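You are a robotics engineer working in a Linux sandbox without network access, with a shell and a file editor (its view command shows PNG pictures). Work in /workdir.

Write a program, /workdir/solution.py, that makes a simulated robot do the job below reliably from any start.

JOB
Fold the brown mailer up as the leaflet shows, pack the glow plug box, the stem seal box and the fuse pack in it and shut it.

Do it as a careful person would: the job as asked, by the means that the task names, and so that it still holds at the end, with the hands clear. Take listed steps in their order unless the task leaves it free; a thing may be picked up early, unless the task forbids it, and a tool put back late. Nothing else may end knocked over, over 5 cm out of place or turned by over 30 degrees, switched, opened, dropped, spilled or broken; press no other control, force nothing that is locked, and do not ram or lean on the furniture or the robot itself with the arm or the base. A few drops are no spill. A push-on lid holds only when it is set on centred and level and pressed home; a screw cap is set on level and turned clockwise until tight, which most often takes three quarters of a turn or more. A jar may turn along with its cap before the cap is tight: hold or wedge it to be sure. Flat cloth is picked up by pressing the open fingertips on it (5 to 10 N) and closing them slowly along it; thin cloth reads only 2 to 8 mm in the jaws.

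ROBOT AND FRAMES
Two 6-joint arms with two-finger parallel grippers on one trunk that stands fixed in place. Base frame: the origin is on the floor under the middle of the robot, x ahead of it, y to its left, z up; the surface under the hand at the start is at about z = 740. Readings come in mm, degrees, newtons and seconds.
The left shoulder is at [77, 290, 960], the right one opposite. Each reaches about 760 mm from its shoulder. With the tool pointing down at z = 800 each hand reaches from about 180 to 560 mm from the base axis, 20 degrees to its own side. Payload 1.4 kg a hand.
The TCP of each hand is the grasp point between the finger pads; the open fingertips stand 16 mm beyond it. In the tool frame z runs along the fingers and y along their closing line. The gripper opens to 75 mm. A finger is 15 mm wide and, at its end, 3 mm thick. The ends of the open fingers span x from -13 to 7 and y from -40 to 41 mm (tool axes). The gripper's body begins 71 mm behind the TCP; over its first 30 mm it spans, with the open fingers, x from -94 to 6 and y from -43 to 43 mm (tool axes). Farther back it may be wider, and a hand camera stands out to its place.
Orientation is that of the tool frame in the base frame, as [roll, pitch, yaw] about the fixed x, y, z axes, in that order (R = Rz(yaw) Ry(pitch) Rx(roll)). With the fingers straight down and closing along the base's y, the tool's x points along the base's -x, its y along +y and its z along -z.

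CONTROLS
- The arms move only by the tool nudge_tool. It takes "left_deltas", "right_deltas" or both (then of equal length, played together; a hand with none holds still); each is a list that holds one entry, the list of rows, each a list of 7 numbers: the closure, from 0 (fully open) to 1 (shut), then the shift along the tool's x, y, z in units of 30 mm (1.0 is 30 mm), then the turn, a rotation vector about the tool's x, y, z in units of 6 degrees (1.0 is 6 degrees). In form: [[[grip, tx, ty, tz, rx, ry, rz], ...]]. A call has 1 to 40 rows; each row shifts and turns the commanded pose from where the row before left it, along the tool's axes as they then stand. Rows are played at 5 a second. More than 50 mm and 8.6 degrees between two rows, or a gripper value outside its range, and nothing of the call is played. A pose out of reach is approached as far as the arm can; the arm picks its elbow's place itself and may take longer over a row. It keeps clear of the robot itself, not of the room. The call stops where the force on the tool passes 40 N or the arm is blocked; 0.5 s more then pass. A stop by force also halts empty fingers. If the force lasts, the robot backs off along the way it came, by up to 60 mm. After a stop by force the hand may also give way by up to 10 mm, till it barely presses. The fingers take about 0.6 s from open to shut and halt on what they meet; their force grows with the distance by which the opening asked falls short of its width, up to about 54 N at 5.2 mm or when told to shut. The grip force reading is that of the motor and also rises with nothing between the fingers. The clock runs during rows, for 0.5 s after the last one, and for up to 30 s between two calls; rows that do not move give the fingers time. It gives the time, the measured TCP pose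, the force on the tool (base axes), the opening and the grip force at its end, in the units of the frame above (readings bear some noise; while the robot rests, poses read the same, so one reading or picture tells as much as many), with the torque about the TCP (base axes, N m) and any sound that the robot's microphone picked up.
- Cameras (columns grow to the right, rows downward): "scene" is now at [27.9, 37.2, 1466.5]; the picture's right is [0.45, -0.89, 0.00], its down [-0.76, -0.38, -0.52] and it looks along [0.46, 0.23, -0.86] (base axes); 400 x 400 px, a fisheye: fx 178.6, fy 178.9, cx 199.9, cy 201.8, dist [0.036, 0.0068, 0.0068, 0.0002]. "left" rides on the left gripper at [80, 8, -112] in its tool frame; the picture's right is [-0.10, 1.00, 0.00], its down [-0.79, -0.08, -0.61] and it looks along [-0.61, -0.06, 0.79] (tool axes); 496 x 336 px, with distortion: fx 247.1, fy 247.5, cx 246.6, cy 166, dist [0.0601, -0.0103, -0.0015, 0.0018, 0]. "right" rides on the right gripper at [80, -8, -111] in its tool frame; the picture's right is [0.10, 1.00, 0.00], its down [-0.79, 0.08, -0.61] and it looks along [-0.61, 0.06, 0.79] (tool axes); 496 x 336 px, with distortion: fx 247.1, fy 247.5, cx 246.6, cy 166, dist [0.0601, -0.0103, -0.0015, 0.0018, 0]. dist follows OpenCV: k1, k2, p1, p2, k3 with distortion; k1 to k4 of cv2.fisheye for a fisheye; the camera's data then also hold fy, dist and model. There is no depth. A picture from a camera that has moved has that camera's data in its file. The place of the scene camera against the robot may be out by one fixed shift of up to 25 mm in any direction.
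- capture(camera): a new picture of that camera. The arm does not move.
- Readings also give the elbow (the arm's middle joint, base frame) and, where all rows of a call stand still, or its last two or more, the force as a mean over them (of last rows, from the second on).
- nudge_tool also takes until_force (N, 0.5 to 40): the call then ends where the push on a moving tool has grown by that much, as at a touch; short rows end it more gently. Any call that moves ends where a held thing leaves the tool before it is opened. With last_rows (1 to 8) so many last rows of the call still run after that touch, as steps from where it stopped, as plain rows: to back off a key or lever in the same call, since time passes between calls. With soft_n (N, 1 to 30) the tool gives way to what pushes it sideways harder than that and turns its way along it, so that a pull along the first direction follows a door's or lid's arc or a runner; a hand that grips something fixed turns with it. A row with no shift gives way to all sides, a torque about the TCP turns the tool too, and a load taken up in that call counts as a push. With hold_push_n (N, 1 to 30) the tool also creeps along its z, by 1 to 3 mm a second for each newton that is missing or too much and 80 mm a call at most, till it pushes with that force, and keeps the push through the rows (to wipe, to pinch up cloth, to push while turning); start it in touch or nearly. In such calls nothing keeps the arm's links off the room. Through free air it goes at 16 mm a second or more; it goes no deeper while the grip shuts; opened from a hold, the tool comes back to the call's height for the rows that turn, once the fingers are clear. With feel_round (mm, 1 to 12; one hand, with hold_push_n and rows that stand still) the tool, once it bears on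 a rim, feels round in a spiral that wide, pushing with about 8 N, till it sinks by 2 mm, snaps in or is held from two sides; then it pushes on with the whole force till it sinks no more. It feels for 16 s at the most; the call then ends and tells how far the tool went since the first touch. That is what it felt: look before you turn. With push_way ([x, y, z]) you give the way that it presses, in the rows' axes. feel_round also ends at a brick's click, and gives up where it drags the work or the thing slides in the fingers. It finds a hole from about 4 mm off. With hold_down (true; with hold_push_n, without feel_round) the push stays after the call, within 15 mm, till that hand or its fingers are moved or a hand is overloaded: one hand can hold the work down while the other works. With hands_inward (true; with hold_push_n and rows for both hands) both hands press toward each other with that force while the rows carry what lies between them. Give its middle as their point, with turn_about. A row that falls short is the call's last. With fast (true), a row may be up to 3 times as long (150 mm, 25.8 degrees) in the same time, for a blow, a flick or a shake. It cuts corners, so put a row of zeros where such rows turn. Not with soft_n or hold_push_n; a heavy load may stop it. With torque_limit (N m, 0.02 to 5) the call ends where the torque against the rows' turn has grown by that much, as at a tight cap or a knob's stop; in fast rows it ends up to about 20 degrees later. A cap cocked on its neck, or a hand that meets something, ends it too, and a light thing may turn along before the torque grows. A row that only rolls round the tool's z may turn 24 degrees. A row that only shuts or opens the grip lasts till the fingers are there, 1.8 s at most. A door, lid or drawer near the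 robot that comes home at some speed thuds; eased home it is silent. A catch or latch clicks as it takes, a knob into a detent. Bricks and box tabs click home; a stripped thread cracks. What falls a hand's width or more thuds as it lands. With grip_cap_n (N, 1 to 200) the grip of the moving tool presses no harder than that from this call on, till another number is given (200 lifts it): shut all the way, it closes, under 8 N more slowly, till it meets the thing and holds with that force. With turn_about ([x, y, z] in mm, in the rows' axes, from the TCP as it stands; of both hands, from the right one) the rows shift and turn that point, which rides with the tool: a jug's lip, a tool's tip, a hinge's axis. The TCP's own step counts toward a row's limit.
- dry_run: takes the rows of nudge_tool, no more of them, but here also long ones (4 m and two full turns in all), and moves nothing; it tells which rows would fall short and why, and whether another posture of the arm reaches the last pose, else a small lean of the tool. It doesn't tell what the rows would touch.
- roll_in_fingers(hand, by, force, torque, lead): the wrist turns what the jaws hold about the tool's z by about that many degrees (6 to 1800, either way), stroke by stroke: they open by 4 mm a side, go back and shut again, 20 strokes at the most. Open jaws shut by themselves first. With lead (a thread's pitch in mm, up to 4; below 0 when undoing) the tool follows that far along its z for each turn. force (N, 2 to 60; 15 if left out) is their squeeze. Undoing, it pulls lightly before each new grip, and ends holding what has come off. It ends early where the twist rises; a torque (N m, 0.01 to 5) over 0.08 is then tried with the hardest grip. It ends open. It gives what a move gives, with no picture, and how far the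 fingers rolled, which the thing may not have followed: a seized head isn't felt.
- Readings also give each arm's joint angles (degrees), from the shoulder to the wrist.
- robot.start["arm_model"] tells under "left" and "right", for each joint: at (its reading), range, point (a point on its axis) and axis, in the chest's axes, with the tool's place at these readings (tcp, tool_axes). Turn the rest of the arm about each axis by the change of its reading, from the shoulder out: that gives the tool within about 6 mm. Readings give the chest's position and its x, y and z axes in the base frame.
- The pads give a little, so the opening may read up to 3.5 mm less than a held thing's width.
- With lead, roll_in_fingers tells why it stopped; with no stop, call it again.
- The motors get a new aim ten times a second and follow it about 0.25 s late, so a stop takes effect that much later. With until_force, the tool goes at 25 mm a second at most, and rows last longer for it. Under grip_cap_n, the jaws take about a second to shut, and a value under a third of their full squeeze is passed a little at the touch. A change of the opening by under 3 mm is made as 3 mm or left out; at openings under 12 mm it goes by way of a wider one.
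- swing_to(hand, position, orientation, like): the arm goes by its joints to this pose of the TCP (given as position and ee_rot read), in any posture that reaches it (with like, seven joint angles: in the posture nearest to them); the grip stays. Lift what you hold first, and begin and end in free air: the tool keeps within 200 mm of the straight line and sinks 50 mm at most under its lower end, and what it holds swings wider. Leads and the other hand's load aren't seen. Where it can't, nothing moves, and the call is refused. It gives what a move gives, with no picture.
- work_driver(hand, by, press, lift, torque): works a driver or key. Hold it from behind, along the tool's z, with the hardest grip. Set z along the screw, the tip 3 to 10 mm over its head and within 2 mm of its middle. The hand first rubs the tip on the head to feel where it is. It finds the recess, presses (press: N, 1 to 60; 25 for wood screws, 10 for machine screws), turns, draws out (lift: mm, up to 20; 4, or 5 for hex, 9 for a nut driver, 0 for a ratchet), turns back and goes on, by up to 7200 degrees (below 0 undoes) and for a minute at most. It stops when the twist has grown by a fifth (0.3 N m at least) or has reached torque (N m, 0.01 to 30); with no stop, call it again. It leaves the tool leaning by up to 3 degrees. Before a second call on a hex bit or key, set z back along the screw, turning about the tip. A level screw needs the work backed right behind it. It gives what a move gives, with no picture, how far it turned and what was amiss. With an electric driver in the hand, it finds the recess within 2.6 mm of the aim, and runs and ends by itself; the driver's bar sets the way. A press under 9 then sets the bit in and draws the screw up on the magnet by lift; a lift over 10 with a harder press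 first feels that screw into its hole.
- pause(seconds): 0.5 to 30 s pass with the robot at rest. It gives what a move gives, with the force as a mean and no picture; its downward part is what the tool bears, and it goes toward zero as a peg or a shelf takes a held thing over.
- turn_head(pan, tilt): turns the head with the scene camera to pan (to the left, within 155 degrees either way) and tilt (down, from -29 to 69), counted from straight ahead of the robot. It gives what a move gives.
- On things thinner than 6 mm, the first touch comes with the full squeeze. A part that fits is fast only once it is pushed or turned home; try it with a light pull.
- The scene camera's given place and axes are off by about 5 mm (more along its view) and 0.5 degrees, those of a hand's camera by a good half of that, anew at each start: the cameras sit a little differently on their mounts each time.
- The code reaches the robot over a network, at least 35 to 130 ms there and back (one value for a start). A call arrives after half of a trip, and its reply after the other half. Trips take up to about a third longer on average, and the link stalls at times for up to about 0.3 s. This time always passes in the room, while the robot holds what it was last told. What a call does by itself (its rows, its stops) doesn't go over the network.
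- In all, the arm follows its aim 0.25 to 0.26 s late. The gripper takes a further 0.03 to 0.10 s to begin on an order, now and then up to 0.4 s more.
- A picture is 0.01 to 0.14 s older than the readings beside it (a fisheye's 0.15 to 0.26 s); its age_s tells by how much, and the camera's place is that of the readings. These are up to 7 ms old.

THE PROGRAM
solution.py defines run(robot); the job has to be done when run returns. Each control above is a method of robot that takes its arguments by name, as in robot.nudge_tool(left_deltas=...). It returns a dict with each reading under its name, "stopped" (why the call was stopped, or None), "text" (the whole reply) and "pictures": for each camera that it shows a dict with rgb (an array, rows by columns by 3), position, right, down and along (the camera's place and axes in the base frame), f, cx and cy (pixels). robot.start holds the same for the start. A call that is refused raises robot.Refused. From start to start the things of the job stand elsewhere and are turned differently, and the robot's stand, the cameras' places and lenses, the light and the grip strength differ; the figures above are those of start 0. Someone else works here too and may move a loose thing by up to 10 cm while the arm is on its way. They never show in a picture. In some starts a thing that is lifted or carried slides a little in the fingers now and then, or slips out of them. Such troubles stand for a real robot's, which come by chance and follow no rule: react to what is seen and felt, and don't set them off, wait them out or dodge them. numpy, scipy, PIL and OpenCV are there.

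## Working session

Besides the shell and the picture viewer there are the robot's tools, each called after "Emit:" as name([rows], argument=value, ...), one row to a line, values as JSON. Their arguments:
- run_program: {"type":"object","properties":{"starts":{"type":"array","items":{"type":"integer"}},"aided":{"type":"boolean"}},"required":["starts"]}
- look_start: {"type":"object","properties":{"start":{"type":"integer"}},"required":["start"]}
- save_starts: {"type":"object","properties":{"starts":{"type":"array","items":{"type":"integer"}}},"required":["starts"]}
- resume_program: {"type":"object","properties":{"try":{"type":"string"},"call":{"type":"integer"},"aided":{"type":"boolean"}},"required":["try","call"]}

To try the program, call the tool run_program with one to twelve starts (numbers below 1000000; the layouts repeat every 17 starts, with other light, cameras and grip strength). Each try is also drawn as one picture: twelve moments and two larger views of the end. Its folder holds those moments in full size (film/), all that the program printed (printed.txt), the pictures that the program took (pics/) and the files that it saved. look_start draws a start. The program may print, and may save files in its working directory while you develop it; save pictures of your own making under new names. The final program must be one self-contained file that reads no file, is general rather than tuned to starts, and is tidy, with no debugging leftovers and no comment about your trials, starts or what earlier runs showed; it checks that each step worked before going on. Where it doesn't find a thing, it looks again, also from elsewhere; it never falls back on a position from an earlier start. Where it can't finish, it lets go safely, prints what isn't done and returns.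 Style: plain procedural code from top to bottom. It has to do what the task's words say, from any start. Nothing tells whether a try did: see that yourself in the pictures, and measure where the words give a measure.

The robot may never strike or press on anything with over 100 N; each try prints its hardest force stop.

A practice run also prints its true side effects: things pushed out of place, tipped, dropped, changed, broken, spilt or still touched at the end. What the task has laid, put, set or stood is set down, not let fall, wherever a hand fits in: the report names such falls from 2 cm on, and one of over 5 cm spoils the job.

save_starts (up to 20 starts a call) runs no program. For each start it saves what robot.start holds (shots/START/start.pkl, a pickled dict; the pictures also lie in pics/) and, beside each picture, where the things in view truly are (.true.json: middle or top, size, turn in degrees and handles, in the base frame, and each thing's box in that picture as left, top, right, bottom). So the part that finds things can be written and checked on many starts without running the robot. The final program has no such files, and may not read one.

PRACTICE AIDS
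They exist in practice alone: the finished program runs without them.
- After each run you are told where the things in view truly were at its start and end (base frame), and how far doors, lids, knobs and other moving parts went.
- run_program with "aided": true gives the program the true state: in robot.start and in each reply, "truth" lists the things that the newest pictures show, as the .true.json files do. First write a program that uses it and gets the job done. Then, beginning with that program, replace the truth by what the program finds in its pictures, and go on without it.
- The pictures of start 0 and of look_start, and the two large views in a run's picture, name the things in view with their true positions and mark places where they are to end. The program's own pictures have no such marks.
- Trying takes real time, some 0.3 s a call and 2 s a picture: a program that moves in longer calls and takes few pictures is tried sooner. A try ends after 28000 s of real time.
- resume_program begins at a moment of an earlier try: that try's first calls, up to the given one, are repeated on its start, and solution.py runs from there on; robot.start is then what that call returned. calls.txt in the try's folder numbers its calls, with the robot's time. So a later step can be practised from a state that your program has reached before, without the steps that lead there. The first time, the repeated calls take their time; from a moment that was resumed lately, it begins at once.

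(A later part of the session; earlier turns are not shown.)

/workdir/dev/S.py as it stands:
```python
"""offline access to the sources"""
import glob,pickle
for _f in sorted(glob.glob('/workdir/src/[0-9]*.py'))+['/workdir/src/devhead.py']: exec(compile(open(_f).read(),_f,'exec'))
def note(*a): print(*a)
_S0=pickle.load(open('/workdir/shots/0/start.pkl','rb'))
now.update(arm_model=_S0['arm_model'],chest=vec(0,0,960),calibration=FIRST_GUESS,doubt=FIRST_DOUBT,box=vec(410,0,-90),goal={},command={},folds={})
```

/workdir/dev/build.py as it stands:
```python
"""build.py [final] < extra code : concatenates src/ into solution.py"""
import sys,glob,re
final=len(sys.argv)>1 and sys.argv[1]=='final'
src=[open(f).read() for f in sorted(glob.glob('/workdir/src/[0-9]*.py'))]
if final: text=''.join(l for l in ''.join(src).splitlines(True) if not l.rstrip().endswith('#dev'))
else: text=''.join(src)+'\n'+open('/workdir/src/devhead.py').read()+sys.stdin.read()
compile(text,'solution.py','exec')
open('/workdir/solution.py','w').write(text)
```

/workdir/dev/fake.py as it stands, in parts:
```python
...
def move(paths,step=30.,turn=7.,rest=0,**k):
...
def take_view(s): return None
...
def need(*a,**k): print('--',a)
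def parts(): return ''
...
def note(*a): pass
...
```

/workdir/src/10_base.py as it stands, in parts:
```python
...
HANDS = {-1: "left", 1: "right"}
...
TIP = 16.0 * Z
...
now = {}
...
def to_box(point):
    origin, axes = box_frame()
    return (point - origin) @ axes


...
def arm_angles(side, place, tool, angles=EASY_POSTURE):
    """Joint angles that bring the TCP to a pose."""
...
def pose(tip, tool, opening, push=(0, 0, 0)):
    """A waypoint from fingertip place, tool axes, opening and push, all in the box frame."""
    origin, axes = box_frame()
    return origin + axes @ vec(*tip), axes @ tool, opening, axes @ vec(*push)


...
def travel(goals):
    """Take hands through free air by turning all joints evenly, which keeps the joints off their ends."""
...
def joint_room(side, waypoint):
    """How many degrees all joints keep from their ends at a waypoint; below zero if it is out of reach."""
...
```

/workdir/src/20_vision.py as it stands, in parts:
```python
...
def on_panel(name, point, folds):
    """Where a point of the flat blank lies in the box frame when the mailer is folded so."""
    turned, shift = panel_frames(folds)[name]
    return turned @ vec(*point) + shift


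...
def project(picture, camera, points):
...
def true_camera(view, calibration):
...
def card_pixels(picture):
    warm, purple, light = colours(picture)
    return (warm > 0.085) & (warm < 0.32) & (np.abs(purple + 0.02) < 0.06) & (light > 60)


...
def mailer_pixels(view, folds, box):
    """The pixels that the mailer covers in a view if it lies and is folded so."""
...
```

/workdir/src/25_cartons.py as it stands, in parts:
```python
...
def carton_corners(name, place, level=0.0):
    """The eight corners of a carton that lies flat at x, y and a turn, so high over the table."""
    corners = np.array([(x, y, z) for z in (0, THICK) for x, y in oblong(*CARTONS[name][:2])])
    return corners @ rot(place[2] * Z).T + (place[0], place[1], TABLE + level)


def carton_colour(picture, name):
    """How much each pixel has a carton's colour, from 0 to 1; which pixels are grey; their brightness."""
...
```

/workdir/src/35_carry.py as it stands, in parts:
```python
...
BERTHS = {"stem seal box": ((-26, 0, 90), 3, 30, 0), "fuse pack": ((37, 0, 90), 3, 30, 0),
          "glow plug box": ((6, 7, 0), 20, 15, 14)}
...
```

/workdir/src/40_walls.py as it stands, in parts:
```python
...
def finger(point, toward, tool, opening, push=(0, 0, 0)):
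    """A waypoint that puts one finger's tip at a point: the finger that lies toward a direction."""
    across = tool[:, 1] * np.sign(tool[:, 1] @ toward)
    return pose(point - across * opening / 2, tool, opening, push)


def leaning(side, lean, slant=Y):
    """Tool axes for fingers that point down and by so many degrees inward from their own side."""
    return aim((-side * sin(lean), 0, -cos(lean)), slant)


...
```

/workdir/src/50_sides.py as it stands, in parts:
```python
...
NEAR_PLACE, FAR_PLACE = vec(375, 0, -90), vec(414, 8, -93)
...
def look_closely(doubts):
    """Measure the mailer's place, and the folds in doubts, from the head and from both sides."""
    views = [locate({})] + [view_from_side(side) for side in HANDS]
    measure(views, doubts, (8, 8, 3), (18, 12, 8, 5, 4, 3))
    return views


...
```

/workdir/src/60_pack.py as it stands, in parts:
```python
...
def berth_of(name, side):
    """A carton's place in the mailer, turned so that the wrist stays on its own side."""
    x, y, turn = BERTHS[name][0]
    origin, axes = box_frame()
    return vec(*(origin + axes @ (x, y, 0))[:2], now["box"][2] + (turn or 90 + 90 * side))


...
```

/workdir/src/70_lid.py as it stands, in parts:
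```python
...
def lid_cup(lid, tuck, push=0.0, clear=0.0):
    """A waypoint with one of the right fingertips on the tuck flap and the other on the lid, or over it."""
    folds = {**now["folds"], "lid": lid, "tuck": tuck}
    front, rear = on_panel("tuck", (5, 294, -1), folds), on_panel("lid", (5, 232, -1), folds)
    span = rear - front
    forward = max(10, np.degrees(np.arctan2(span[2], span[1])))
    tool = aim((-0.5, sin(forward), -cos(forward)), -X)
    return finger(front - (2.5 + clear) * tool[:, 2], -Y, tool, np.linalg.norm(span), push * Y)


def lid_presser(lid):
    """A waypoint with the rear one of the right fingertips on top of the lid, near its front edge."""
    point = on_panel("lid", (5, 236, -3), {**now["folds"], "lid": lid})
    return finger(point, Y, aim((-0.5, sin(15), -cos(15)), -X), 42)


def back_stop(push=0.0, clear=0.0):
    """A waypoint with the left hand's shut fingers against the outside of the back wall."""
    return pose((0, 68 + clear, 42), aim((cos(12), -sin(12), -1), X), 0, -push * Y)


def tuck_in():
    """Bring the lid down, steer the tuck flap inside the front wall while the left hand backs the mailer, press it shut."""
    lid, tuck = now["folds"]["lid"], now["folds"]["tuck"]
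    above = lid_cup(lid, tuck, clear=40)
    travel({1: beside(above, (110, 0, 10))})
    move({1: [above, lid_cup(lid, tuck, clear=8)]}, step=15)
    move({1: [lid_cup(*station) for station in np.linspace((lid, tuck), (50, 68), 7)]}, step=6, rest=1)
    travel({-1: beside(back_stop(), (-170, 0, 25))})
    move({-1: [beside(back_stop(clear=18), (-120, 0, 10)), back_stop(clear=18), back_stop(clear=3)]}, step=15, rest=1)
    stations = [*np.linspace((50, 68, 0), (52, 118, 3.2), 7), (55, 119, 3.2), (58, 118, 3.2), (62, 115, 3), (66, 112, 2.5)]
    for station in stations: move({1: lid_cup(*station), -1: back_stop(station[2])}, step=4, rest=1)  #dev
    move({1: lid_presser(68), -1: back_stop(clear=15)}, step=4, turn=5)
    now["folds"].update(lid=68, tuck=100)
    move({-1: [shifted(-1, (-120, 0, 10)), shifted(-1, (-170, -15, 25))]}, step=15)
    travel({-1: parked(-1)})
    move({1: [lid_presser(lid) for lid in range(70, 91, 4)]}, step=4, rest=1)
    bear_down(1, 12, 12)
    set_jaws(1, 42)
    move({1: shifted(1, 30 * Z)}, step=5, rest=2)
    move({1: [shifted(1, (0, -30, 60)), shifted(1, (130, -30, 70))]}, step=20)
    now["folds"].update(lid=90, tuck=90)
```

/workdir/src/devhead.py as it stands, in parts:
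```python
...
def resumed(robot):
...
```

```bash
cd /workdir; python3 dev/build.py <<'EOF'
def run(robot):
    resumed(robot)
    tuck_in(); need("shut")
    look_closely({})
    for side in HANDS:
        travel({side: pose((side * 200, -40, 150), leaning(side, 8, -side * X + 0.15 * Y), 75)}); take_view(side); note("peek", parts())
EOF
sed -n '558,563p' runs/067_start1750/calls.txt | cut -c1-100
```

```text
558 1024.0 s nudge_tool
559 1027.8 s nudge_tool
560 1027.8 s capture
561 1028.9 s pause
562 1033.7 s nudge_tool
563 1036.3 s nudge_tool
```

Emit:
resume_program(try="067_start1750", call=561, aided=true)

```text
start 1750: the program ran to its end; ended at 1100 s after 39 calls; force stops 0; side effects: none; picture: runs/068_start1750/film.png
truly, at the start (base frame, mm): brown mailer middle [353.0, 68.0, 741.0], turned -115.0 degrees; glow plug box middle [404.0, 443.0, 748.0], turned -127.0 degrees; brown mailer inside top [356.0, 66.0, 743.0], turned -115.0 degrees; stem seal box middle [391.0, -429.0, 748.0], turned -172.0 degrees; fuse pack middle [419.0, -292.0, 748.0], turned 106.0 degrees; brown mailer right inner wall middle [259.0, -130.0, 741.0], turned to 0.0 degrees (shut 90.0, open 0.0); brown mailer front wall middle [265.0, 110.0, 741.0], turned to 0.0 degrees (shut 90.0, open 0.0); brown mailer right wall top middle [275.0, -95.0, 741.0], turned to 0.0 degrees (shut 90.0, open 0.0); brown mailer left front ear middle [320.0, 225.0, 741.0], turned to -0.0 degrees (shut 90.0, open 0.0); brown mailer right outer wall middle [293.0, -59.0, 741.0], turned to 0.0 degrees (shut 90.0, open 0.0); brown mailer right back ear middle [385.0, -89.0, 741.0], turned to 0.0 degrees (shut 90.0, open 0.0); brown mailer left outer wall middle [413.0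, 194.0, 741.0], turned to 0.0 degrees (shut 90.0, open 0.0); brown mailer left wall top middle [430.0, 230.0, 741.0], turned to 0.0 degrees (shut 90.0, open 0.0); brown mailer right front ear middle [211.0, -6.0, 741.0], turned to -0.0 degrees (shut 90.0, open 0.0); brown mailer back wall middle [441.0, 25.0, 741.0], turned to -0.0 degrees (shut 90.0, open 0.0); brown mailer right lid wing middle [477.0, -124.0, 741.0], turned to 0.0 degrees (shut 90.0, open 0.0)
truly, at the end (base frame, mm): brown mailer middle [422.0, 7.0, 741.0], turned -91.0 degrees; stem seal box middle [419.0, 34.0, 751.0], turned 179.0 degrees; brown mailer right lid wing middle [416.0, -84.0, 827.0], turned to 92.6 degrees (shut 90.0, open 0.0); brown mailer right wall top middle [420.0, -94.0, 814.0], turned to 90.8 degrees (shut 90.0, open 0.0); brown mailer left lid wing middle [419.0, 97.0, 827.0], turned to 93.3 degrees (shut 90.0, open 0.0); brown mailer left wall top middle [424.0, 107.0, 814.0], turned to 91.2 degrees (shut 90.0, open 0.0); brown mailer right outer wall middle [420.0, -97.0, 778.0], turned to 89.6 degrees (shut 90.0, open 0.0); brown mailer left outer wall middle [424.0, 110.0, 778.0], turned to 89.6 degrees (shut 90.0, open 0.0); brown mailer right inner wall middle [420.0, -90.0, 778.0], turned to 88.6 degrees (shut 90.0, open 0.0); brown mailer left inner wall middle [424.0, 103.0, 778.0], turned to 88.2 degrees (shut 90.0, open 0.0); brown mailer tuck flap middle [353.0, 8.0, 872.0], turned to 55.1 degrees (shut 90.0, open 0.0); brown mailer lid middle [433.0, 6.0, 849.0], turned to 53.8 degrees (shut 90.0, open 0.0); brown mailer front wall middle [361.0, 8.0, 778.0], turned to 90.9 degrees (shut 90.0, open 0.0)
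truly, parts that move: brown mailer right inner wall turns from 90 (shut) to 0 (open) degrees: 0 at the start, 0 to 88.6 on the way, 88.6 at the end; brown mailer front wall turns from 90 (shut) to 0 (open) degrees: 0 at the start, 0 to 91.1 on the way, 90.9 at the end; brown mailer right wall top turns from 90 (shut) to 0 (open) degrees: 0 at the start, 0 to 90.8 on the way, 90.8 at the end; brown mailer left front ear turns from 90 (shut) to 0 (open) degrees: -0 at the start, -0 to 89.6 on the way, 89.6 at the end; brown mailer right outer wall turns from 90 (shut) to 0 (open) degrees: 0 at the start, 0 to 89.6 on the way, 89.6 at the end; brown mailer right back ear turns from 90 (shut) to 0 (open) degrees: 0 at the start, 0 to 89.6 on the way, 89.6 at the end; brown mailer left outer wall turns from 90 (shut) to 0 (open) degrees: 0 at the start, 0 to 89.6 on the way, 89.6 at the end; brown mailer left wall top turns from 90 (shut) to 0 (open) degrees: 0 at the start, 0 to 91.2 on the way, 91.2 at the end
```

```bash
cd /workdir; cut -c1-200 runs/068_start1750/log.txt
```

```text
resumed 067_start1750/marks.pkl 0.5
1036 tuck_in r[  8.  49. 239.] e[-1. -2.  4.] F[-0. -1. -2.] o59  box(419,6,-92) B=90 F=90 Lw=93 Lt=91 lid=2 Rbe=90 Ri=89 Rw=93 Ro=90 Rt=91 tuck=48
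1042 tuck_in r[  7. -43. 140.] e[ 1. -3. -1.] F[ 3. -2. -2.] o56  B=91 lid=49 Rfe=90 tuck=66
1051 tuck_in l[-1. 69. 39.] e[-1. -2. -3.] F[-1. -6.  1.] o0  box(418,6,-92) Li=88 Lo=90 tuck=67
1052 tuck_in r[  7. -43. 141.] e[ 1. -3. -1.] F[ 1. -1. -1.] o56 l[-0. 69. 40.] e[-0.  1. -2.] F[ 0. -8.  1.] o0  
1053 tuck_in r[  8. -43. 137.] e[ 2. -5.  1.] F[-1.  1. -3.] o53 l[-1. 69. 40.] e[-1.  1. -2.] F[-0. -1.  1.] o0  lid=50 tuck=70
1054 tuck_in r[  9. -44. 130.] e[ 3. -7. -3.] F[ 2.  0. -1.] o50 l[ 0. 68. 41.] e[ 0.  0. -1.] F[ 1. -5. -0.] o0  lid=54 tuck=74
1055 tuck_in r[  9. -44. 125.] e[ 3. -8. -6.] F[ 1.  0. -1.] o47 l[ 0. 68. 41.] e[ 0. -0. -1.] F[-1. -9. -1.] o0  lid=56 tuck=80
1056 tuck_in r[ 10. -40. 123.] e[ 4. -7. -5.] F[ 2.  2. -1.] o45 l[-0. 68. 41.] e[-0. -0. -1.] F[ 0. -2. -0.] o0  box(419,6,-92) tuck=91
1057 tuck_in r[  9. -36. 120.] e[ 3. -5. -6.] F[ 2.  2. -1.] o42 l[-0. 68. 41.] e[-0. -0. -1.] F[-0. -9. -3.] o0  box(419,6,-91) tuck=104
1058 tuck_in r[  6. -27. 127.] e[-1.  3.  3.] F[-1.  3. -4.] o39 l[ 0. 67. 43.] e[ 0. -1.  1.] F[ 1. -5. -2.] o0  box(420,6,-91) lid=48 tuck=120
1060 tuck_in r[  5. -29. 124.] e[-1.  2.  5.] F[-1.  2. -3.] o39 l[ 0. 67. 43.] e[ 0. -1.  1.] F[ 1. -5. -2.] o0  lid=50
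1061 tuck_in r[  5. -30. 120.] e[-1.  4.  5.] F[-1.  3. -4.] o39 l[ 0. 67. 43.] e[ 0. -1.  1.] F[ 0. -5. -2.] o0  lid=52 tuck=121
1062 tuck_in r[  6. -33. 114.] e[-0.  5.  6.] F[-1.  2. -4.] o39 l[ 0. 67. 43.] e[ 0. -1.  1.] F[ 2.  3. -1.] o0  lid=56
1063 tuck_in r[  5. -37. 107.] e[-1.  4.  5.] F[-1.  2. -4.] o43 l[ 0. 67. 42.] e[ 0. -1.  0.] F[3. 3. 0.] o0  lid=60 tuck=118
1066 tuck_in r[ -1. -42. 118.] e[-6.  9.  7.] F[-2.  3. -1.] o42 l[ 1. 83. 44.] e[ 1. -0.  2.] F[ 0.  3. -1.] o0  box(422,7,-91) tuck=82
1069 tuck_in l[-169.   68.   63.] e[ 1. -0. -4.] F[ 2. -6.  1.] o0  tuck=81
1077 tuck_in r[  1. -57.  79.] e[-4.  4.  5.] F[-1.  0. -5.] o42  lid=85 tuck=63
1083 tuck_in r[  1. -57.  75.] e[-4.  4.  6.] F[ -4.   3. -11.] o42  F=91 lid=87 tuck=52
1085 tuck_in r[  1. -56.  98.] e[-4.  5.  0.] F[ 1. -1.  1.] o42  lid=74 tuck=55
1088 tuck_in r[134. -85. 170.] e[-1.  6.  2.] F[ 1. -3. -1.] o42  lid=54
=== MARK shut t 1089.2 (422,7,-91) B=91 F=91 Lw=93 Lt=91 lid=54 Rbe=90 Ri=89 Rw=93 Ro=90 Rt=91 tuck=55 Rfe=90 Li=88 Lo=90 own [421.   8. -94.]
measured [418.9   7.8 -92.2] {} 80 of 200
measured [421.8   7.6 -91.4] {} 260 of 505
peek F=91 Lw=93 Lo=90 Lt=91 lid=54 Rw=93 Ro=90 Rt=91 tuck=55
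peek box(422,7,-91) F=91 Lw=93 Lo=90 Lt=91 lid=54 Ri=89 Rw=93 Ro=90 Rt=91 tuck=55
```

```bash
cd /workdir; python3 - <<'EOF'
s=open('src/70_lid.py').read()
s=s.replace('''    front, rear = on_panel("tuck", (5, 294, -1), folds), on_panel("lid", (5, 232, -1), folds)
''','''    front = on_panel("tuck", (5, np.interp(lid, (60, 73), (294, 285)), -1), folds)
    rear = on_panel("lid", (5, 232, -1), folds)
''').replace('''    span = rear - front
    forward''','''    span = rear - front
    forward''')
s=s.replace("(50, 68), 7)]","(46, 66), 7)]")
s=s.replace("stations = [*np.linspace((50, 68, 0), (52, 118, 3.2), 7), (55, 119, 3.2), (58, 118, 3.2), (62, 115, 3), (66, 112, 2.5)]",
"stations = [*np.linspace((46, 66, 0.5), (47, 118, 3), 7), (52, 119, 3), (58, 117, 3), (63, 114, 3), (68, 111, 3), (73, 108, 3)]")
s=s.replace("move({1: lid_presser(68), -1: back_stop(clear=15)}, step=4, turn=5)","move({1: lid_presser(82), -1: back_stop(clear=15)}, step=4, turn=5)")
s=s.replace("range(70, 91, 4)","range(82, 91, 4)").replace("update(lid=68, tuck=100)","update(lid=82, tuck=92)")
open('src/70_lid.py','w').write(s)
EOF
python3 dev/build.py <<'EOF'
def run(robot):
    resumed(robot)
    tuck_in(); need("shut")
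    look_closely({})
    for side in HANDS:
        travel({side: pose((side * 200, -40, 150), leaning(side, 8, -side * X + 0.15 * Y), 75)}); take_view(side); note("peek", parts())
EOF
```

```text
(no output)
```

Emit:
resume_program(try="067_start1750", call=561, aided=true)

```text
start 1750: the program ran to its end; ended at 1102 s after 41 calls; force stops 0; side effects: none; picture: runs/069_start1750/film.png
truly, at the start (base frame, mm): brown mailer middle [353.0, 68.0, 741.0], turned -115.0 degrees; glow plug box middle [404.0, 443.0, 748.0], turned -127.0 degrees; brown mailer inside top [356.0, 66.0, 743.0], turned -115.0 degrees; stem seal box middle [391.0, -429.0, 748.0], turned -172.0 degrees; fuse pack middle [419.0, -292.0, 748.0], turned 106.0 degrees; brown mailer right inner wall middle [259.0, -130.0, 741.0], turned to 0.0 degrees (shut 90.0, open 0.0); brown mailer front wall middle [265.0, 110.0, 741.0], turned to 0.0 degrees (shut 90.0, open 0.0); brown mailer right wall top middle [275.0, -95.0, 741.0], turned to 0.0 degrees (shut 90.0, open 0.0); brown mailer left front ear middle [320.0, 225.0, 741.0], turned to -0.0 degrees (shut 90.0, open 0.0); brown mailer right outer wall middle [293.0, -59.0, 741.0], turned to 0.0 degrees (shut 90.0, open 0.0); brown mailer right back ear middle [385.0, -89.0, 741.0], turned to 0.0 degrees (shut 90.0, open 0.0); brown mailer left outer wall middle [413.0, 194.0, 741.0], turned to 0.0 degrees (shut 90.0, open 0.0); brown mailer left wall top middle [430.0, 230.0, 741.0], turned to 0.0 degrees (shut 90.0, open 0.0); brown mailer right front ear middle [211.0, -6.0, 741.0], turned to -0.0 degrees (shut 90.0, open 0.0); brown mailer back wall middle [441.0, 25.0, 741.0], turned to -0.0 degrees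 (shut 90.0, open 0.0); brown mailer right lid wing middle [477.0, -124.0, 741.0], turned to 0.0 degrees (shut 90.0, open 0.0)
truly, at the end (base frame, mm): brown mailer right wall top middle [417.0, -92.0, 814.0], turned to 90.8 degrees (shut 90.0, open 0.0); brown mailer left wall top middle [423.0, 108.0, 814.0], turned to 91.2 degrees (shut 90.0, open 0.0); brown mailer right outer wall middle [417.0, -96.0, 778.0], turned to 89.6 degrees (shut 90.0, open 0.0); brown mailer left outer wall middle [423.0, 111.0, 778.0], turned to 89.6 degrees (shut 90.0, open 0.0); brown mailer right lid wing middle [419.0, -83.0, 785.0], turned to 92.6 degrees (shut 90.0, open 0.0); brown mailer right inner wall middle [417.0, -89.0, 778.0], turned to 88.6 degrees (shut 90.0, open 0.0); brown mailer left lid wing middle [424.0, 98.0, 785.0], turned to 93.3 degrees (shut 90.0, open 0.0); brown mailer left inner wall middle [423.0, 104.0, 778.0], turned to 88.2 degrees (shut 90.0, open 0.0); brown mailer lid middle [420.0, 8.0, 812.0], turned to 91.2 degrees (shut 90.0, open 0.0); brown mailer front wall middle [358.0, 9.0, 778.0], turned to 89.3 degrees (shut 90.0, open 0.0); brown mailer tuck flap middle [361.0, 9.0, 777.0], turned to 88.5 degrees (shut 90.0, open 0.0)
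truly, parts that move: brown mailer right inner wall turns from 90 (shut) to 0 (open) degrees: 0 at the start, 0 to 88.6 on the way, 88.6 at the end; brown mailer front wall turns from 90 (shut) to 0 (open) degrees: 0 at the start, 0 to 89.5 on the way, 89.3 at the end; brown mailer right wall top turns from 90 (shut) to 0 (open) degrees: 0 at the start, 0 to 90.8 on the way, 90.8 at the end; brown mailer left front ear turns from 90 (shut) to 0 (open) degrees: -0 at the start, -0 to -0 on the way, -0 at the end; brown mailer right outer wall turns from 90 (shut) to 0 (open) degrees: 0 at the start, 0 to 89.6 on the way, 89.6 at the end; brown mailer right back ear turns from 90 (shut) to 0 (open) degrees: 0 at the start, 0 to 0 on the way, 0 at the end; brown mailer left outer wall turns from 90 (shut) to 0 (open) degrees: 0 at the start, 0 to 89.6 on the way, 89.6 at the end; brown mailer left wall top turns from 90 (shut) to 0 (open) degrees: 0 at the start, 0 to 91.2 on the way, 91.2 at the end
```

```bash
cd /workdir; cut -c1-200 runs/069_start1750/log.txt
```

```text
resumed 067_start1750/marks.pkl 0.5
1036 tuck_in r[  8.  49. 239.] e[-1. -2.  4.] F[-0. -1. -2.] o59  box(419,6,-92) B=90 F=90 Li=88 Lw=93 lid=2 Rt=91 tuck=48
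1042 tuck_in r[  7. -37. 151.] e[ 1. -2. -1.] F[ 3. -2. -2.] o56  B=91 lid=45 tuck=65
1051 tuck_in l[-1. 69. 40.] e[-1. -2. -2.] F[-1. -7.  1.] o0  box(418,6,-92) tuck=66
1052 tuck_in r[  7. -37. 151.] e[ 1. -1. -1.] F[ 0. -2. -1.] o56 l[-1. 69. 40.] e[-1.  1. -2.] F[ 1. -8.  0.] o0  
1053 tuck_in r[  8. -36. 148.] e[ 2. -2.  2.] F[-2.  3. -3.] o53 l[ 0. 68. 42.] e[0. 0. 0.] F[-1. -4. -1.] o0  tuck=70
1054 tuck_in r[  8. -38. 139.] e[ 2. -5. -1.] F[ 1.  0. -2.] o50 l[-0. 67. 43.] e[-0. -1.  1.] F[ 2.  5. -1.] o0  box(419,6,-92) lid=47 tuck=75
1055 tuck_in r[  9. -38. 135.] e[ 3. -7. -3.] F[ 1.  1. -2.] o50 l[-0. 68. 43.] e[-0. -0.  1.] F[-1. -7. -2.] o0  lid=49 tuck=80
1056 tuck_in r[  9. -36. 132.] e[ 3. -6. -3.] F[ 1.  0. -3.] o45 l[ 0. 68. 42.] e[ 0. -0.  0.] F[-1. -8. -2.] o0  lid=50 tuck=90
1057 tuck_in r[  9. -32. 129.] e[ 3. -5. -5.] F[ 1.  2. -2.] o43 l[ 0. 68. 42.] e[ 0. -0. -0.] F[-0. -2. -2.] o0  tuck=103
1058 tuck_in r[  6. -23. 133.] e[0. 2. 1.] F[ 1.  2. -3.] o40 l[ 1. 67. 43.] e[ 1. -1.  1.] F[ 0. -4. -1.] o0  lid=44 tuck=119
1060 tuck_in r[  6. -26. 127.] e[0. 3. 3.] F[-0.  2. -4.] o40 l[ 1. 67. 43.] e[ 1. -1.  1.] F[ 1. -6. -1.] o0  lid=47 tuck=121
1061 tuck_in r[  6. -30. 120.] e[-1.  4.  5.] F[-1.  2. -5.] o40 l[ 0. 67. 43.] e[ 0. -1.  1.] F[ 1. -5. -1.] o0  lid=52 tuck=122
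1063 tuck_in r[  5. -32. 114.] e[-1.  6.  6.] F[-2.  3. -4.] o40 l[ 0. 67. 43.] e[ 0. -1.  1.] F[ 1. -5. -0.] o0  lid=55
1064 tuck_in r[  5. -34. 109.] e[-1.  8.  8.] F[-2.  2. -5.] o37 l[ 0. 67. 43.] e[ 0. -1.  1.] F[ 0. -5. -2.] o0  lid=59 tuck=123
1065 tuck_in r[  5. -35. 105.] e[-1.  9. 12.] F[-0.  1. -1.] o37 l[ 1. 69. 43.] e[1. 1. 1.] F[ 1. -1.  1.] o0  lid=62 tuck=122 !! stopped in row 2 (right hand): LEFT
1067 move r[  5. -37. 103.] e[-1.  7. 10.] F[ 0.  1. -2.] o36 l[ 0. 65. 42.] e[ 0. -3.  0.] F[-1. -6. -1.] o0  box(418,6,-91) lid=63 tuck=123
1069 tuck_in r[ -2. -43.  98.] e[-7. 15. 10.] F[-2.  2. -1.] o42 l[ 1. 81. 44.] e[ 1. -2.  2.] F[ 1.  7. -1.] o0  box(420,8,-92) lid=70 tuck=104
1072 tuck_in l[-167.   69.   65.] e[ 3.  1. -2.] F[ 1. -3.  1.] o0  lid=73 tuck=103
1079 tuck_in r[  1. -53.  79.] e[-4.  7.  5.] F[ 0. -0. -3.] o42  lid=84 tuck=95
1085 tuck_in r[  1. -55.  68.] e[-4.  6.  5.] F[-1. -1. -5.] o42  F=89 lid=91 tuck=88
1087 tuck_in r[  6. -58.  91.] e[ 1.  2. -2.] F[0. 0. 3.] o42  
1090 tuck_in r[135. -87. 163.] e[0. 3. 0.] F[ 2. -1.  0.] o42  
=== MARK shut t 1091.0 (420,8,-92) B=91 F=89 Li=88 Lw=93 lid=91 Rt=91 tuck=88 Lt=91 own [421.   8. -94.]
measured [417.2   8.3 -92. ] {} 59 of 183
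measured [420.9   8.7 -91.6] {} 314 of 465
peek F=89 Li=88 Lw=93 Lo=90 Lt=91 lid=91 Rw=93 Ro=90 Rt=91
peek F=89 Li=88 Lw=93 Lo=90 Lt=91 lid=91 Ri=89 Rw=93 Ro=90 Rt=91 tuck=88
```

```bash
cd /workdir
cp -r src bak/src_069; python3 dev/seat.py '062*'; grep -n -E "clamp_ears|roll_side|seat_tabs" runs/062_start1737/log.txt | cut -c1-190 | head -24; grep -E "pinch_unde|bear" runs/062_start1746/log.txt | cut -c1-170 | head -24
```

```text
062_start1735 clamp 52@39 92@-13 84@-0 86@-3 | r CLICK n=1 B=86..86 F=87..88 | l CLICK n=1 B=88..88 F=89..90
062_start1737 clamp 51@43 92@-9 86@0 84@3 86@1 | r - n=18 B=83..85 F=90..91
062_start1738 clamp 52@44 92@-6 83@6 83@5 | r - n=18 B=82..84 F=89..91
062_start1742 clamp 51@45 92@-6 85@4 87@2 | r - n=18 B=83..84 F=91..91 | l - n=18 B=74..82 F=82..85
062_start1746 clamp 54@38 92@-10 88@-2 85@2 87@-1 | r CLICK n=3 B=85..86 F=89..90 | l CLICK n=0 B=88..89 F=90..90
062_start1748 clamp 52@42 92@-10 85@1 86@-1 | r CLICK n=7 B=86..86 F=90..90 | l CLICK n=1 B=88..89 F=90..90
062_start1749 clamp 51@44 91@-7 84@4 84@3 | r - n=18 B=83..84 F=90..91
062_start1750 clamp 54@39 92@-11 87@-1 86@-1 86@-1 84@2 86@-2 | r - n=0 B=87..87 F=88..88 | l CLICK n=0 B=88..89 F=90..90
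276:779 clamp_ears l[-78.  41.  84.] e[-3. -2. -0.] F[-0.  2. -2.] o75  box(379,1,-91) F=88
277:780 clamp_ears l[-77.  43.  71.] e[-2. -0. -5.] F[  0.  -2. -11.] o75  B=51 Lbe=94
278:784 clamp_ears l[-76.  -9.  72.] e[-1. -3. -2.] F[  3.  -3. -11.] o75  box(379,0,-91) B=92 Lbe=98 Lfe=90 Lw=-5 lid=-3
279:786 clamp_ears l[-76.   0.  74.] e[-1. -2. -3.] F[  2.   5. -12.] o75  B=86 Lfe=88 Lw=-1 lid=-2
280:786 clamp_ears l[-77.   3.  74.] e[-1. -0. -3.] F[  2.   5. -12.] o75  B=84
281:788 clamp_ears l[-76.   1.  73.] e[-1. -3. -1.] F[  1.  -2. -13.] o75  B=86 Lbe=96 Lfe=89 lid=-1
285:808 roll_side r[ 85. -13.  98.] e[-2. -5.  6.] F[ -7.   3. -10.] o55  Rfe=93 Ri=14 Ro=90 Rt=24
286:812 roll_side r[83. -6. 43.] e[-6.  2.  6.] F[-3.  2. -5.] o32  box(380,5,-91) B=85 F=90 Lbe=103 Lfe=96 Rbe=93 Ri=50 Rt=92
287:814 seat_tabs r[82. -8. 16.] e[-3. -0.  4.] F[ 0. -1. -3.] o39  Rbe=89 Rfe=90 Ri=64 Ro=89
288:817 seat_tabs r[93. -7. 16.] e[-4.  1.  4.] F[ 0.  2. -1.] o14  box(380,6,-91) B=84 Lbe=104 Lfe=97 Rbe=91 Ri=106 Ro=90 Rt=69 !! stopped in row 8 (right hand): LEFT
290:820 seat_tabs r[96. -7. 15.] e[-4.  1.  3.] F[ 1.  1. -9.] o8  B=84 Lbe=107 Lfe=100 Rbe=90 Ri=112 Rt=68
291:821 seat_tabs r[98. -8. 13.] e[-2. -0.  1.] F[-1.  2. -1.] o22  Lbe=108 Ri=104 Rt=70
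292:824 seat_tabs r[99. 10. 18.] e[-1. -8. -0.] F[ 1.  2. -6.] o15  box(383,4,-90) Lfe=96 Ri=102 Rt=72
329:896 seat_tabs r[98. 17. 22.] e[-1. -1. -2.] F[ 1. -0.  2.] o30  
330:898 seat_tabs r[ 96. -23.  86.] e[-4.  2.  1.] F[ 2. -2.  1.] o30  Lbe=119
822 pinch_unde r[100.  17.  14.] e[ 0. -1.  2.] F[ -3.   5. -13.] o10  Rbe=91 Rfe=91 Ri=110 Rt=69
824 pinch_unde r[99. 17. 15.] e[-1. -1.  3.] F[-0.  0.  1.] o15  Rbe=90 Rfe=90 Ri=108 Rt=70
827 pinch_unde r[99. 17. 13.] e[-0. -1.  4.] F[ -4.   6. -20.] o11  box(387,5,-89) Rfe=91 Ri=109 Rt=69
829 pinch_unde r[99. 18. 15.] e[-1.  0.  6.] F[-0.  0.  1.] o15  Lbe=106 Rfe=90 Ri=108 Rt=70
832 pinch_unde r[101.  19.  13.] e[1. 1. 6.] F[ -1.   4. -23.] o9  box(388,5,-89) Ri=105 Rt=75
835 pinch_unde r[99. 20. 15.] e[-0.  2.  8.] F[-1. -0.  0.] o15  Ri=102 Rt=77
836 bear_down r[99. 19. 11.] e[-1.  1.  6.] F[ -2.   6. -24.] o15  Ri=90 Rt=90 heard: click, click
838 pinch_unde r[100.  19.  11.] e[0. 1. 6.] F[ -4.   7. -27.] o9  Lfe=93 Ri=89 Rt=91
840 pinch_unde r[99. 21. 13.] e[-1.  3.  9.] F[-1.  0. -0.] o15  Lbe=107
844 pinch_unde r[101.  21.  10.] e[1. 3. 8.] F[ -3.   8. -30.] o8  box(389,5,-89) B=86 Rt=92
846 pinch_unde r[100.  23.  14.] e[-0.  5. 12.] F[ 0.  1. -0.] o15  Ri=88 Rt=91
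848 bear_down r[99. 23. 14.] e[-1.  5. 15.] F[ 0. -1. -6.] o15  B=88 Lbe=89 !! stopped in row 2 (right hand): the force on the tool passed its limit at 42 N (the readings
855 pinch_unde r[100.  23.  13.] e[ 1. -1.  7.] F[ -1.   2. -24.] o8  box(390,5,-89) Ri=89 Rt=92
858 pinch_unde r[99. 24. 15.] e[1. 1. 9.] F[ 1.  1. -0.] o15  Ri=88 Rt=91
921 bear_down l[-99.  16.  13.] e[ 0. -2.  1.] F[ 2.  3. -4.] o15  B=89 Li=99 Lt=80 heard: click, click
925 pinch_unde l[-100.   17.   13.] e[-0. -1.  2.] F[-1. -1. -9.] o9  Lt=82
928 pinch_unde l[-100.   17.   14.] e[ 0. -1.  3.] F[-0.  1. -0.] o15  Li=98
932 pinch_unde l[-101.   18.   11.] e[-1. -0.  5.] F[  3.   7. -16.] o9  box(415,7,-94) Li=90 Lt=91
934 pinch_unde l[-100.   19.   13.] e[-1.  1.  7.] F[-0.  0.  1.] o15  Li=89 Lt=90
937 pinch_unde l[-101.   20.   11.] e[-2.  2.  8.] F[  2.   7. -26.] o9  Lt=91
939 pinch_unde l[-100.   21.   14.] e[-1.  3. 10.] F[1. 1. 0.] o15  box(416,7,-94) Li=88
```

```bash
cd /workdir; cat dev/mont.py | head -20; cat dev/tv.py | head -30; python3 - <<'EOF'
import pickle,glob
for f in sorted(glob.glob('runs/062_start1746/view*.pkl')):
    v=pickle.load(open(f,'rb'));fo=v['now']['folds']
    print(f[-7:-4],v['side'],len(fo),end=' | ')
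EOF
```

```text
import sys
from PIL import Image, ImageDraw
def mont(files,out,cols=2,scale=2,rot=0,crop=None,label=True):
    ims=[]
    for f in files:
        im=Image.open(f).convert('RGB')
        if rot and ('left' in f or 'right' in f): im=im.rotate(rot)
        if crop: im=im.crop(crop)
        im=im.resize((int(im.width*scale),int(im.height*scale)),Image.LANCZOS)
        if label: ImageDraw.Draw(im).text((4,4),f.split('/')[-1],fill=(255,0,255))
        ims.append(im)
    w=max(i.width for i in ims);h=max(i.height for i in ims)
    W=Image.new('RGB',(w*cols,h*((len(ims)+cols-1)//cols)))
    for i,x in enumerate(ims): W.paste(x,((i%cols)*w,(i//cols)*h))
    W.save(out)
if __name__=='__main__':
    import argparse
    a=argparse.ArgumentParser();a.add_argument('files',nargs='+');a.add_argument('-o',default='tmp/a.png');a.add_argument('-c',type=int,default=2);a.add_argument('-s',type=float,default=1);a.add_argument('-r',type=int,default=0);a.add_argument('--crop',default=None)
    a=a.parse_args();mont(a.files,a.o,a.c,a.s,a.r,tuple(map(int,a.crop.split(','))) if a.crop else None)
from S import *
import sys
for f in sorted(glob.glob('/workdir/runs/'+sys.argv[1]+'/view*.pkl')):
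    v=pickle.load(open(f,'rb'))
    if v['side']: continue
    s=' '.join(f"{t['name'][:4]}{t['centre'][:2]}{t['yaw']}" for t in sorted(v['truth'] or [],key=lambda t:t['name']) if t['name'] in CARTONS or t['name']=='brown mailer')
    if s!=globals().get('last'): print(f[-7:-4],s)
    last=s
000 0 0 | 001 0 0 | 002 -1 0 | 003 -1 0 | 004 -1 0 | 005 -1 0 | 006 -1 0 | 007 -1 0 | 008 -1 0 | 009 -1 0 | 010 1 0 | 011 1 0 | 012 1 0 | 013 1 0 | 014 1 0 | 015 1 0 | 016 1 0 | 017 1 0 | 018 0 0 | 019 0 0 | 020 0 0 | 021 0 0 | 022 0 0 | 023 1 0 | 024 1 0 | 025 0 0 | 026 0 0 | 027 0 0 | 028 0 0 | 029 1 0 | 030 1 0 | 031 0 0 | 032 0 0 | 033 0 0 | 034 0 0 | 035 0 0 | 036 0 0 | 037 0 0 | 038 0 0 | 039 0 0 | 040 -1 0 | 041 -1 0 | 042 -1 0 | 043 -1 0 | 044 -1 0 | 045 -1 0 | 046 -1 0 | 047 -1 0 | 048 1 0 | 049 1 0 | 050 1 0 | 051 1 0 | 052 1 0 | 053 1 0 | 054 1 0 | 055 1 0 | 056 0 0 | 057 0 0 | 058 0 2 | 059 0 2 | 060 -1 2 | 061 0 3 | 062 0 3 | 063 0 3 | 064 0 3 | 065 0 5 | 066 0 5 | 067 0 5 | 068 -1 6 | 069 0 6 | 070 -1 6 | 071 0 6 | 072 0 6 | 073 1 6 | 074 0 6 | 075 1 6 | 076 0 7 | 077 0 7 | 078 0 7 | 079 0 9 | 080 0 9 | 081 0 9 | 082 0 12 | 083 0 12 | 084 0 12 | 085 1 12 | 086 1 12 | 087 0 12 | 088 0 12 | 089 1 12 | 090 1 12 | 091 0 12 | 092 0 12 | 093 -1 12 | 094 -1 12 | 095 0 12 | 096 0 12 | 097 0 12 | 098 -1 12 | 099 1 12 | 100 0 15 | 101 0 16 | 102 -1 16 | 103 1 16 | 104 -1 16 | 105 1 16 | 106 0 16 | 
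```

```bash
cd /workdir; cat > dev/vm.py <<'EOF'
"""vm.py run:idx,... -> tmp/a.png montage of saved views"""
import sys,pickle,numpy as np
from PIL import Image,ImageDraw
ims=[]
for a in sys.argv[1:]:
    r,ii=a.split(':')
    for i in ii.split(','):
        v=pickle.load(open(f'/workdir/runs/{r}/view{int(i):03d}.pkl','rb'));im=Image.fromarray(v['picture']['rgb'])
        im=im.resize((400,271)) if v['side'] else im.crop((100,80,300,216)).resize((400,271),Image.LANCZOS)
        ImageDraw.Draw(im).text((4,4),f"{r[:3]} {i} s{v['side']}",fill=(255,0,255));ims.append(im)
c=min(3,len(ims));W=Image.new('RGB',(400*c,271*((len(ims)+c-1)//c)))
for i,x in enumerate(ims): W.paste(x,((i%c)*400,(i//c)*271))
W.save('/workdir/tmp/a.png')
EOF
python3 dev/vm.py 062_start1746:68,70,71,86,87,99 068_start1750:1,2 069_start1750:2
```

```text
(no output)
```

View /workdir/tmp/a.png

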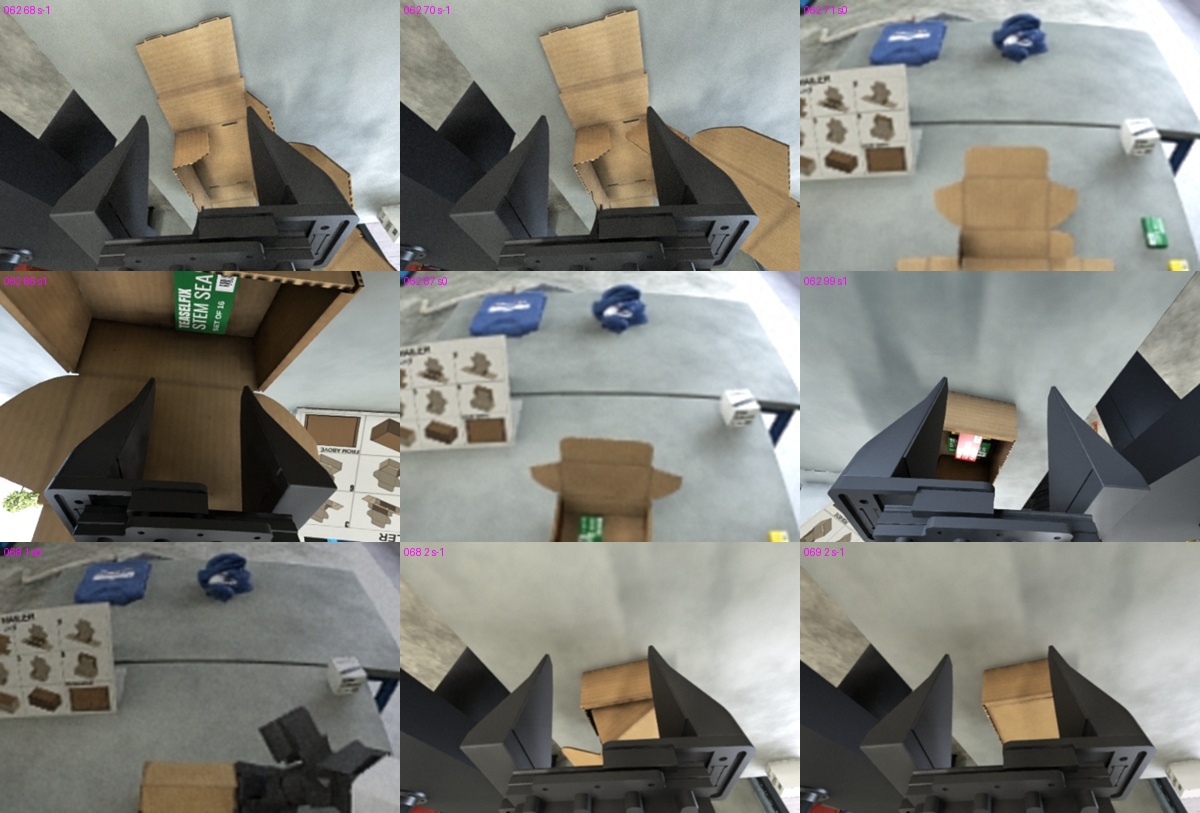

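```bash
cd /workdir; cat >> src/20_vision.py <<'EOF'


def sticks_out(view, folds):
    """The share of brown in that part of a view which the mailer would cover only if it had these other folds."""
    expected = cv2.dilate(np.uint8(mailer_pixels(view, now["folds"], now["box"])), np.ones((9, 9))) > 0
    beyond = mailer_pixels(view, {**now["folds"], **folds}, now["box"]) & ~expected
    return np.sum(card_pixels(view["picture"]) & beyond) / (beyond.sum() + 30)
EOF
cat > dev/tear.py <<'EOF'
from S import *
import sys
for d in sorted(glob.glob('/workdir/runs/'+sys.argv[1])):
    out=[]
    for f in sorted(glob.glob(d+'/view*.pkl')):
        v=pickle.load(open(f,'rb'));fo=v['now']['folds'];s=v['side']
        if not s or fo.get(('front ear',s),0)<80 or ('outer',1) in fo: continue
        now.update(v['now'])
        back=fo.get(('back ear',s),0)>80
        now['folds']={**fo,('back ear',s):84}
        def area(k):
            e=cv2.dilate(np.uint8(mailer_pixels(v,now['folds'],now['box'])),np.ones((9,9)))>0
            return (mailer_pixels(v,{**now['folds'],k:20},now['box'])&~e).sum()
        out.append(f"{s:+d}{'FB' if back else 'F-'} f{sticks_out(v,{('front ear',s):20}):.2f}/{area(('front ear',s))} b{sticks_out(v,{('back ear',s):20}):.2f}/{area(('back ear',s))}")
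    print(d[-4:],' | '.join(out))
EOF
cd dev; python3 tear.py '062*'
```

```text
1735 -1F- f0.00/0 b0.67/84 | -1FB f0.00/0 b0.00/53 | +1F- f0.00/0 b0.70/465 | +1FB f0.00/0 b0.00/412
1737 -1F- f0.00/0 b0.60/45 | -1FB f0.00/0 b0.00/28 | +1F- f0.00/0 b0.84/422 | +1FB f0.00/0 b0.00/388
1738 -1F- f0.00/0 b0.00/92 | -1FB f0.00/0 b0.00/74 | +1F- f0.00/0 b0.69/408 | +1FB f0.00/0 b0.00/375
1742 -1F- f0.00/0 b0.00/90 | -1FB f0.00/0 b0.00/65 | +1F- f0.00/0 b0.82/395 | +1FB f0.00/0 b0.00/345
1746 -1F- f0.00/0 b0.38/18 | -1FB f0.00/0 b0.00/14 | +1F- f0.00/0 b0.72/417 | +1FB f0.00/0 b0.00/348
1748 -1F- f0.00/0 b0.37/29 | -1FB f0.00/0 b0.00/21 | +1F- f0.00/0 b0.74/389 | +1FB f0.00/0 b0.00/323
1749 -1F- f0.00/0 b0.41/43 | -1FB f0.00/0 b0.00/25 | +1F- f0.00/0 b0.77/484 | +1FB f0.00/0 b0.00/409
1750 -1F- f0.00/0 b0.68/63 | -1FB f0.00/0 b0.00/35 | +1F- f0.00/0 b0.77/539 | +1FB f0.00/0 b0.00/464
```

```bash
cd /workdir/dev; cat > tov.py <<'EOF'
from S import *
V={s:pickle.load(open(f'/workdir/runs/062_start1746/view0{i}.pkl','rb')) for s,i in((-1,70),(1,75))}
def synth(s,w):
    v=dict(V[s]);T=w[1];tcp=w[0]-T@TIP
    p,a=v['camera'];v['camera']=(tcp+T@v['tool'].T@(p-v['tcp']),T@v['tool'].T@a);v['tool'],v['tcp']=T,tcp;v['angles']=arm_angles(s,tcp,T);return v
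def fingers(v):
    m=np.zeros((336,496),np.uint8)
    for poly in ([(182,143),(183,290),(60,270)],[(308,133),(312,280),(440,250)],[(60,270),(440,250),(440,336),(60,336)]): cv2.fillPoly(m,[np.int32(poly)],1)
    return m>0
def area(v,f):
    e=cv2.dilate(np.uint8(mailer_pixels(v,now['folds'],now['box'])),np.ones((9,9)))>0
    b=mailer_pixels(v,{**now['folds'],**f},now['box'])&~e;return f"{(b&~fingers(v)).sum()}/{b.sum()}"
now.update(V[1]['now'])
TRAY={"front":89,"back":89,'lid':90,'tuck':90}
for _s in (1,-1): TRAY.update({(n,_s):90 for n in("front ear","back ear","outer","top","inner","wing")})
for x,z,lean in((190,230,15),(190,190,15),(170,200,20),(200,160,20)):
  for s in (-1,1):
    o=[]
    for y,k in((70,'front ear'),(-70,'back ear'),(0,'lid'),(-40,'lid')):
        now['box']=(FAR_PLACE if k=='lid' else NEAR_PLACE).copy();now['folds']=dict(TRAY) if k=='lid' else {'front':90,'back':66,('front ear',s):84,('back ear',s):84 if y<0 else 0}
        w=pose((s*x,y,z),leaning(s,lean,-s*X),75);v=synth(s,w)
        o.append(f"{k[:5]} m{joint_room(s,w):.0f} "+(area(v,{'lid':54,'tuck':55})+' '+area(v,{'lid':25,'tuck':60}) if k=='lid' else area(v,{(k,s):20})+' '+area(v,{(k,s):45})))
    print(x,z,lean,s,' | '.join(o))
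EOF
python3 tov.py
```

```text
190 230 15 -1 front m5 85/85 0/0 | back  m14 862/862 5/5 | lid m6 2599/2759 3177/3177 | lid m10 2508/2508 2725/2725
190 230 15 1 front m7 106/106 0/0 | back  m16 872/872 8/8 | lid m13 2718/2851 3378/3378 | lid m15 2634/2634 2899/2911
190 190 15 -1 front m14 149/149 0/0 | back  m23 1035/1035 0/0 | lid m15 2728/3026 3354/3605 | lid m19 2775/2775 2918/3185
190 190 15 1 front m17 180/180 0/0 | back  m25 1066/1066 0/0 | lid m22 2951/3163 3160/3879 | lid m24 2931/2931 2674/3401
170 200 20 -1 front m14 257/257 0/0 | back  m24 1430/1430 27/27 | lid m15 2849/3158 3624/3624 | lid m18 2881/2881 3137/3158
170 200 20 1 front m16 290/290 0/0 | back  m25 1447/1447 35/35 | lid m22 2891/3265 3867/3867 | lid m25 3002/3002 3255/3336
200 160 20 -1 front m22 187/187 0/0 | back  m31 1037/1037 0/0 | lid m22 2500/2710 2553/3105 | lid m26 2544/2544 2504/3390
200 160 20 1 front m24 221/221 0/0 | back  m32 1095/1095 0/0 | lid m30 2685/2835 2186/3328 | lid m32 2705/2706 2042/3590
```

```bash
cd /workdir/dev; cat > tin.py <<'EOF'
from S import *
import sys
def shows(view,name,place,level):
    own=carton_colour(view['picture'],name)[0]
    top=project(view['picture'],true_camera(view,now['calibration']),carton_corners(name,place,level)[4:])
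    face=cv2.fillPoly(np.zeros(own.shape,np.uint8),[np.int32(top)],1)>0
    return f"{own[face].mean():.2f}/{face.sum()}"
for d in sorted(glob.glob('/workdir/runs/'+sys.argv[1])):
    out=[];V=[pickle.load(open(f,'rb')) for f in sorted(glob.glob(d+'/view*.pkl'))]
    for a,v in zip(V,V[1:]):
        fo=v['now']['folds'];s=v['side']
        if not s or ('inner',-1) not in fo or ('wing',1) in fo or 'lid' in fo: continue
        now.update(v['now'])
        if abs(to_box(v['tcp'])[0])>80: continue
        out.append(' '.join(n[:4]+shows(v,n,berth_of(n,s),BERTHS[n][1]) for n in BERTHS))
    if out: print(d[-4:],' | '.join(out))
EOF
python3 tin.py '062*'; grep -E "!!|carton|^set|held" ../runs/062_start1735/log.txt | tail -12 | cut -c1-230
```

```text
1735 stem0.73/4912 fuse0.00/3459 glow0.00/8393 | stemnan/0 fusenan/0 glownan/0
1742 stem0.64/5134 fuse0.00/3609 glow0.00/8119 | stem0.74/5904 fuse0.88/4401 glow0.00/7370 | stem0.28/5790 fuse0.31/4239 glow0.68/7184
1746 stem0.68/5470 fuse0.00/3823 glow0.00/8412 | stem0.71/5932 fuse0.90/4219 glow0.00/7969 | stem0.30/6513 fuse0.34/3930 glow0.73/7243
1748 stem0.64/5244 fuse0.00/3600 glow0.00/8549 | stem0.68/5565 fuse0.90/3953 glow0.00/8456 | stem0.34/5913 fuse0.29/4162 glow0.79/7128
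1750 stem0.67/5032 fuse0.00/3414 glow0.00/9601 | stem0.69/5451 fuse0.89/3781 glow0.00/9344 | stem0.30/6396 fuse0.29/3828 glow0.80/7003
890 pick_up r[  51. -460.  173.] e[-59. -75.  29.] F[8. 1. 4.] o75   !! right hand out of reach, approached as far as the arm can: row 12 (row 12: joint 4 at its end (1 is at the shoulder); short by 20.0 mm and 2.0 degrees
carton fuse pack [ 613.9 -225.   280.5] 0.45 0.98 [596.0, -222.0, 748.0] -80.0
905 pick_up r[  77. -419.  142.] e[-35. -32.  -3.] F[7. 2. 2.] o75   !! right hand out of reach, approached as far as the arm can: row 14 (row 14: joint 4 at its end (1 is at the shoulder); short by 48.0 mm and 4.0 degrees
carton fuse pack [ 622.9 -226.8  279.8] 0.62 0.97 [602.0, -223.0, 748.0] -81.0
908 pick_up r[ 118. -403.   51.] e[-16.  13.  36.] F[ 2.  0. -0.] o75   !! right hand out of reach, approached as far as the arm can: row 4 (row 4: joint 4 at its end (1 is at the shoulder); short by 3.0 mm and 0.0 degrees)
921 pick_up r[ 120. -403.   65.] e[  2.   0. -33.] F[ 3.  0. -0.] o75   !! right hand out of reach, approached as far as the arm can: row 3 (row 3: joint 4 at its end (1 is at the shoulder); short by 19.0 mm and 0.0 degrees)
927 pick_up r[-289. -626.  237.] e[-399. -237.   93.] F[ 2. -1.  3.] o75   !! right hand out of reach, approached as far as the arm can: row 2 (row 2: joint 4 at its end (1 is at the shoulder); short by 6.0 mm and 2.0 degrees)
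932 pick_up r[ 110. -362.   68.] e[ 2. 12. -8.] F[ 2. -0.  0.] o75   !! right hand out of reach, approached as far as the arm can: row 25 (row 25: joint 4 at its end (1 is at the shoulder); short by 4.0 mm and 0.0 degrees)
carton fuse pack [ 626.8 -229.2  279.2] 0.76 0.96 [602.0, -223.0, 748.0] -81.0
934 pick_up r[ 119. -373.   66.] e[-17.  47.  51.] F[ 1.  0. -1.] o75   !! right hand out of reach, approached as far as the arm can: row 2 (row 2: joint 4 at its end (1 is at the shoulder); short by 7.0 mm and 1.0 degrees)
946 pick_up r[ 120. -372.   69.] e[  1.   1. -43.] F[ 2. -1. -1.] o75   !! right hand out of reach, approached as far as the arm can: row 2 (row 2: joint 4 at its end (1 is at the shoulder); short by 7.0 mm and 0.0 degrees)
!!! GAVE UP the fuse pack could not be put in/workdir/dev/tin.py:7: RuntimeWarning: Mean of empty slice.
  return f"{own[face].mean():.2f}/{face.sum()}"
numpy/_core/_methods.py:144: RuntimeWarning: invalid value encountered in scalar divide
  ret = ret.dtype.type(ret / rcount)
```

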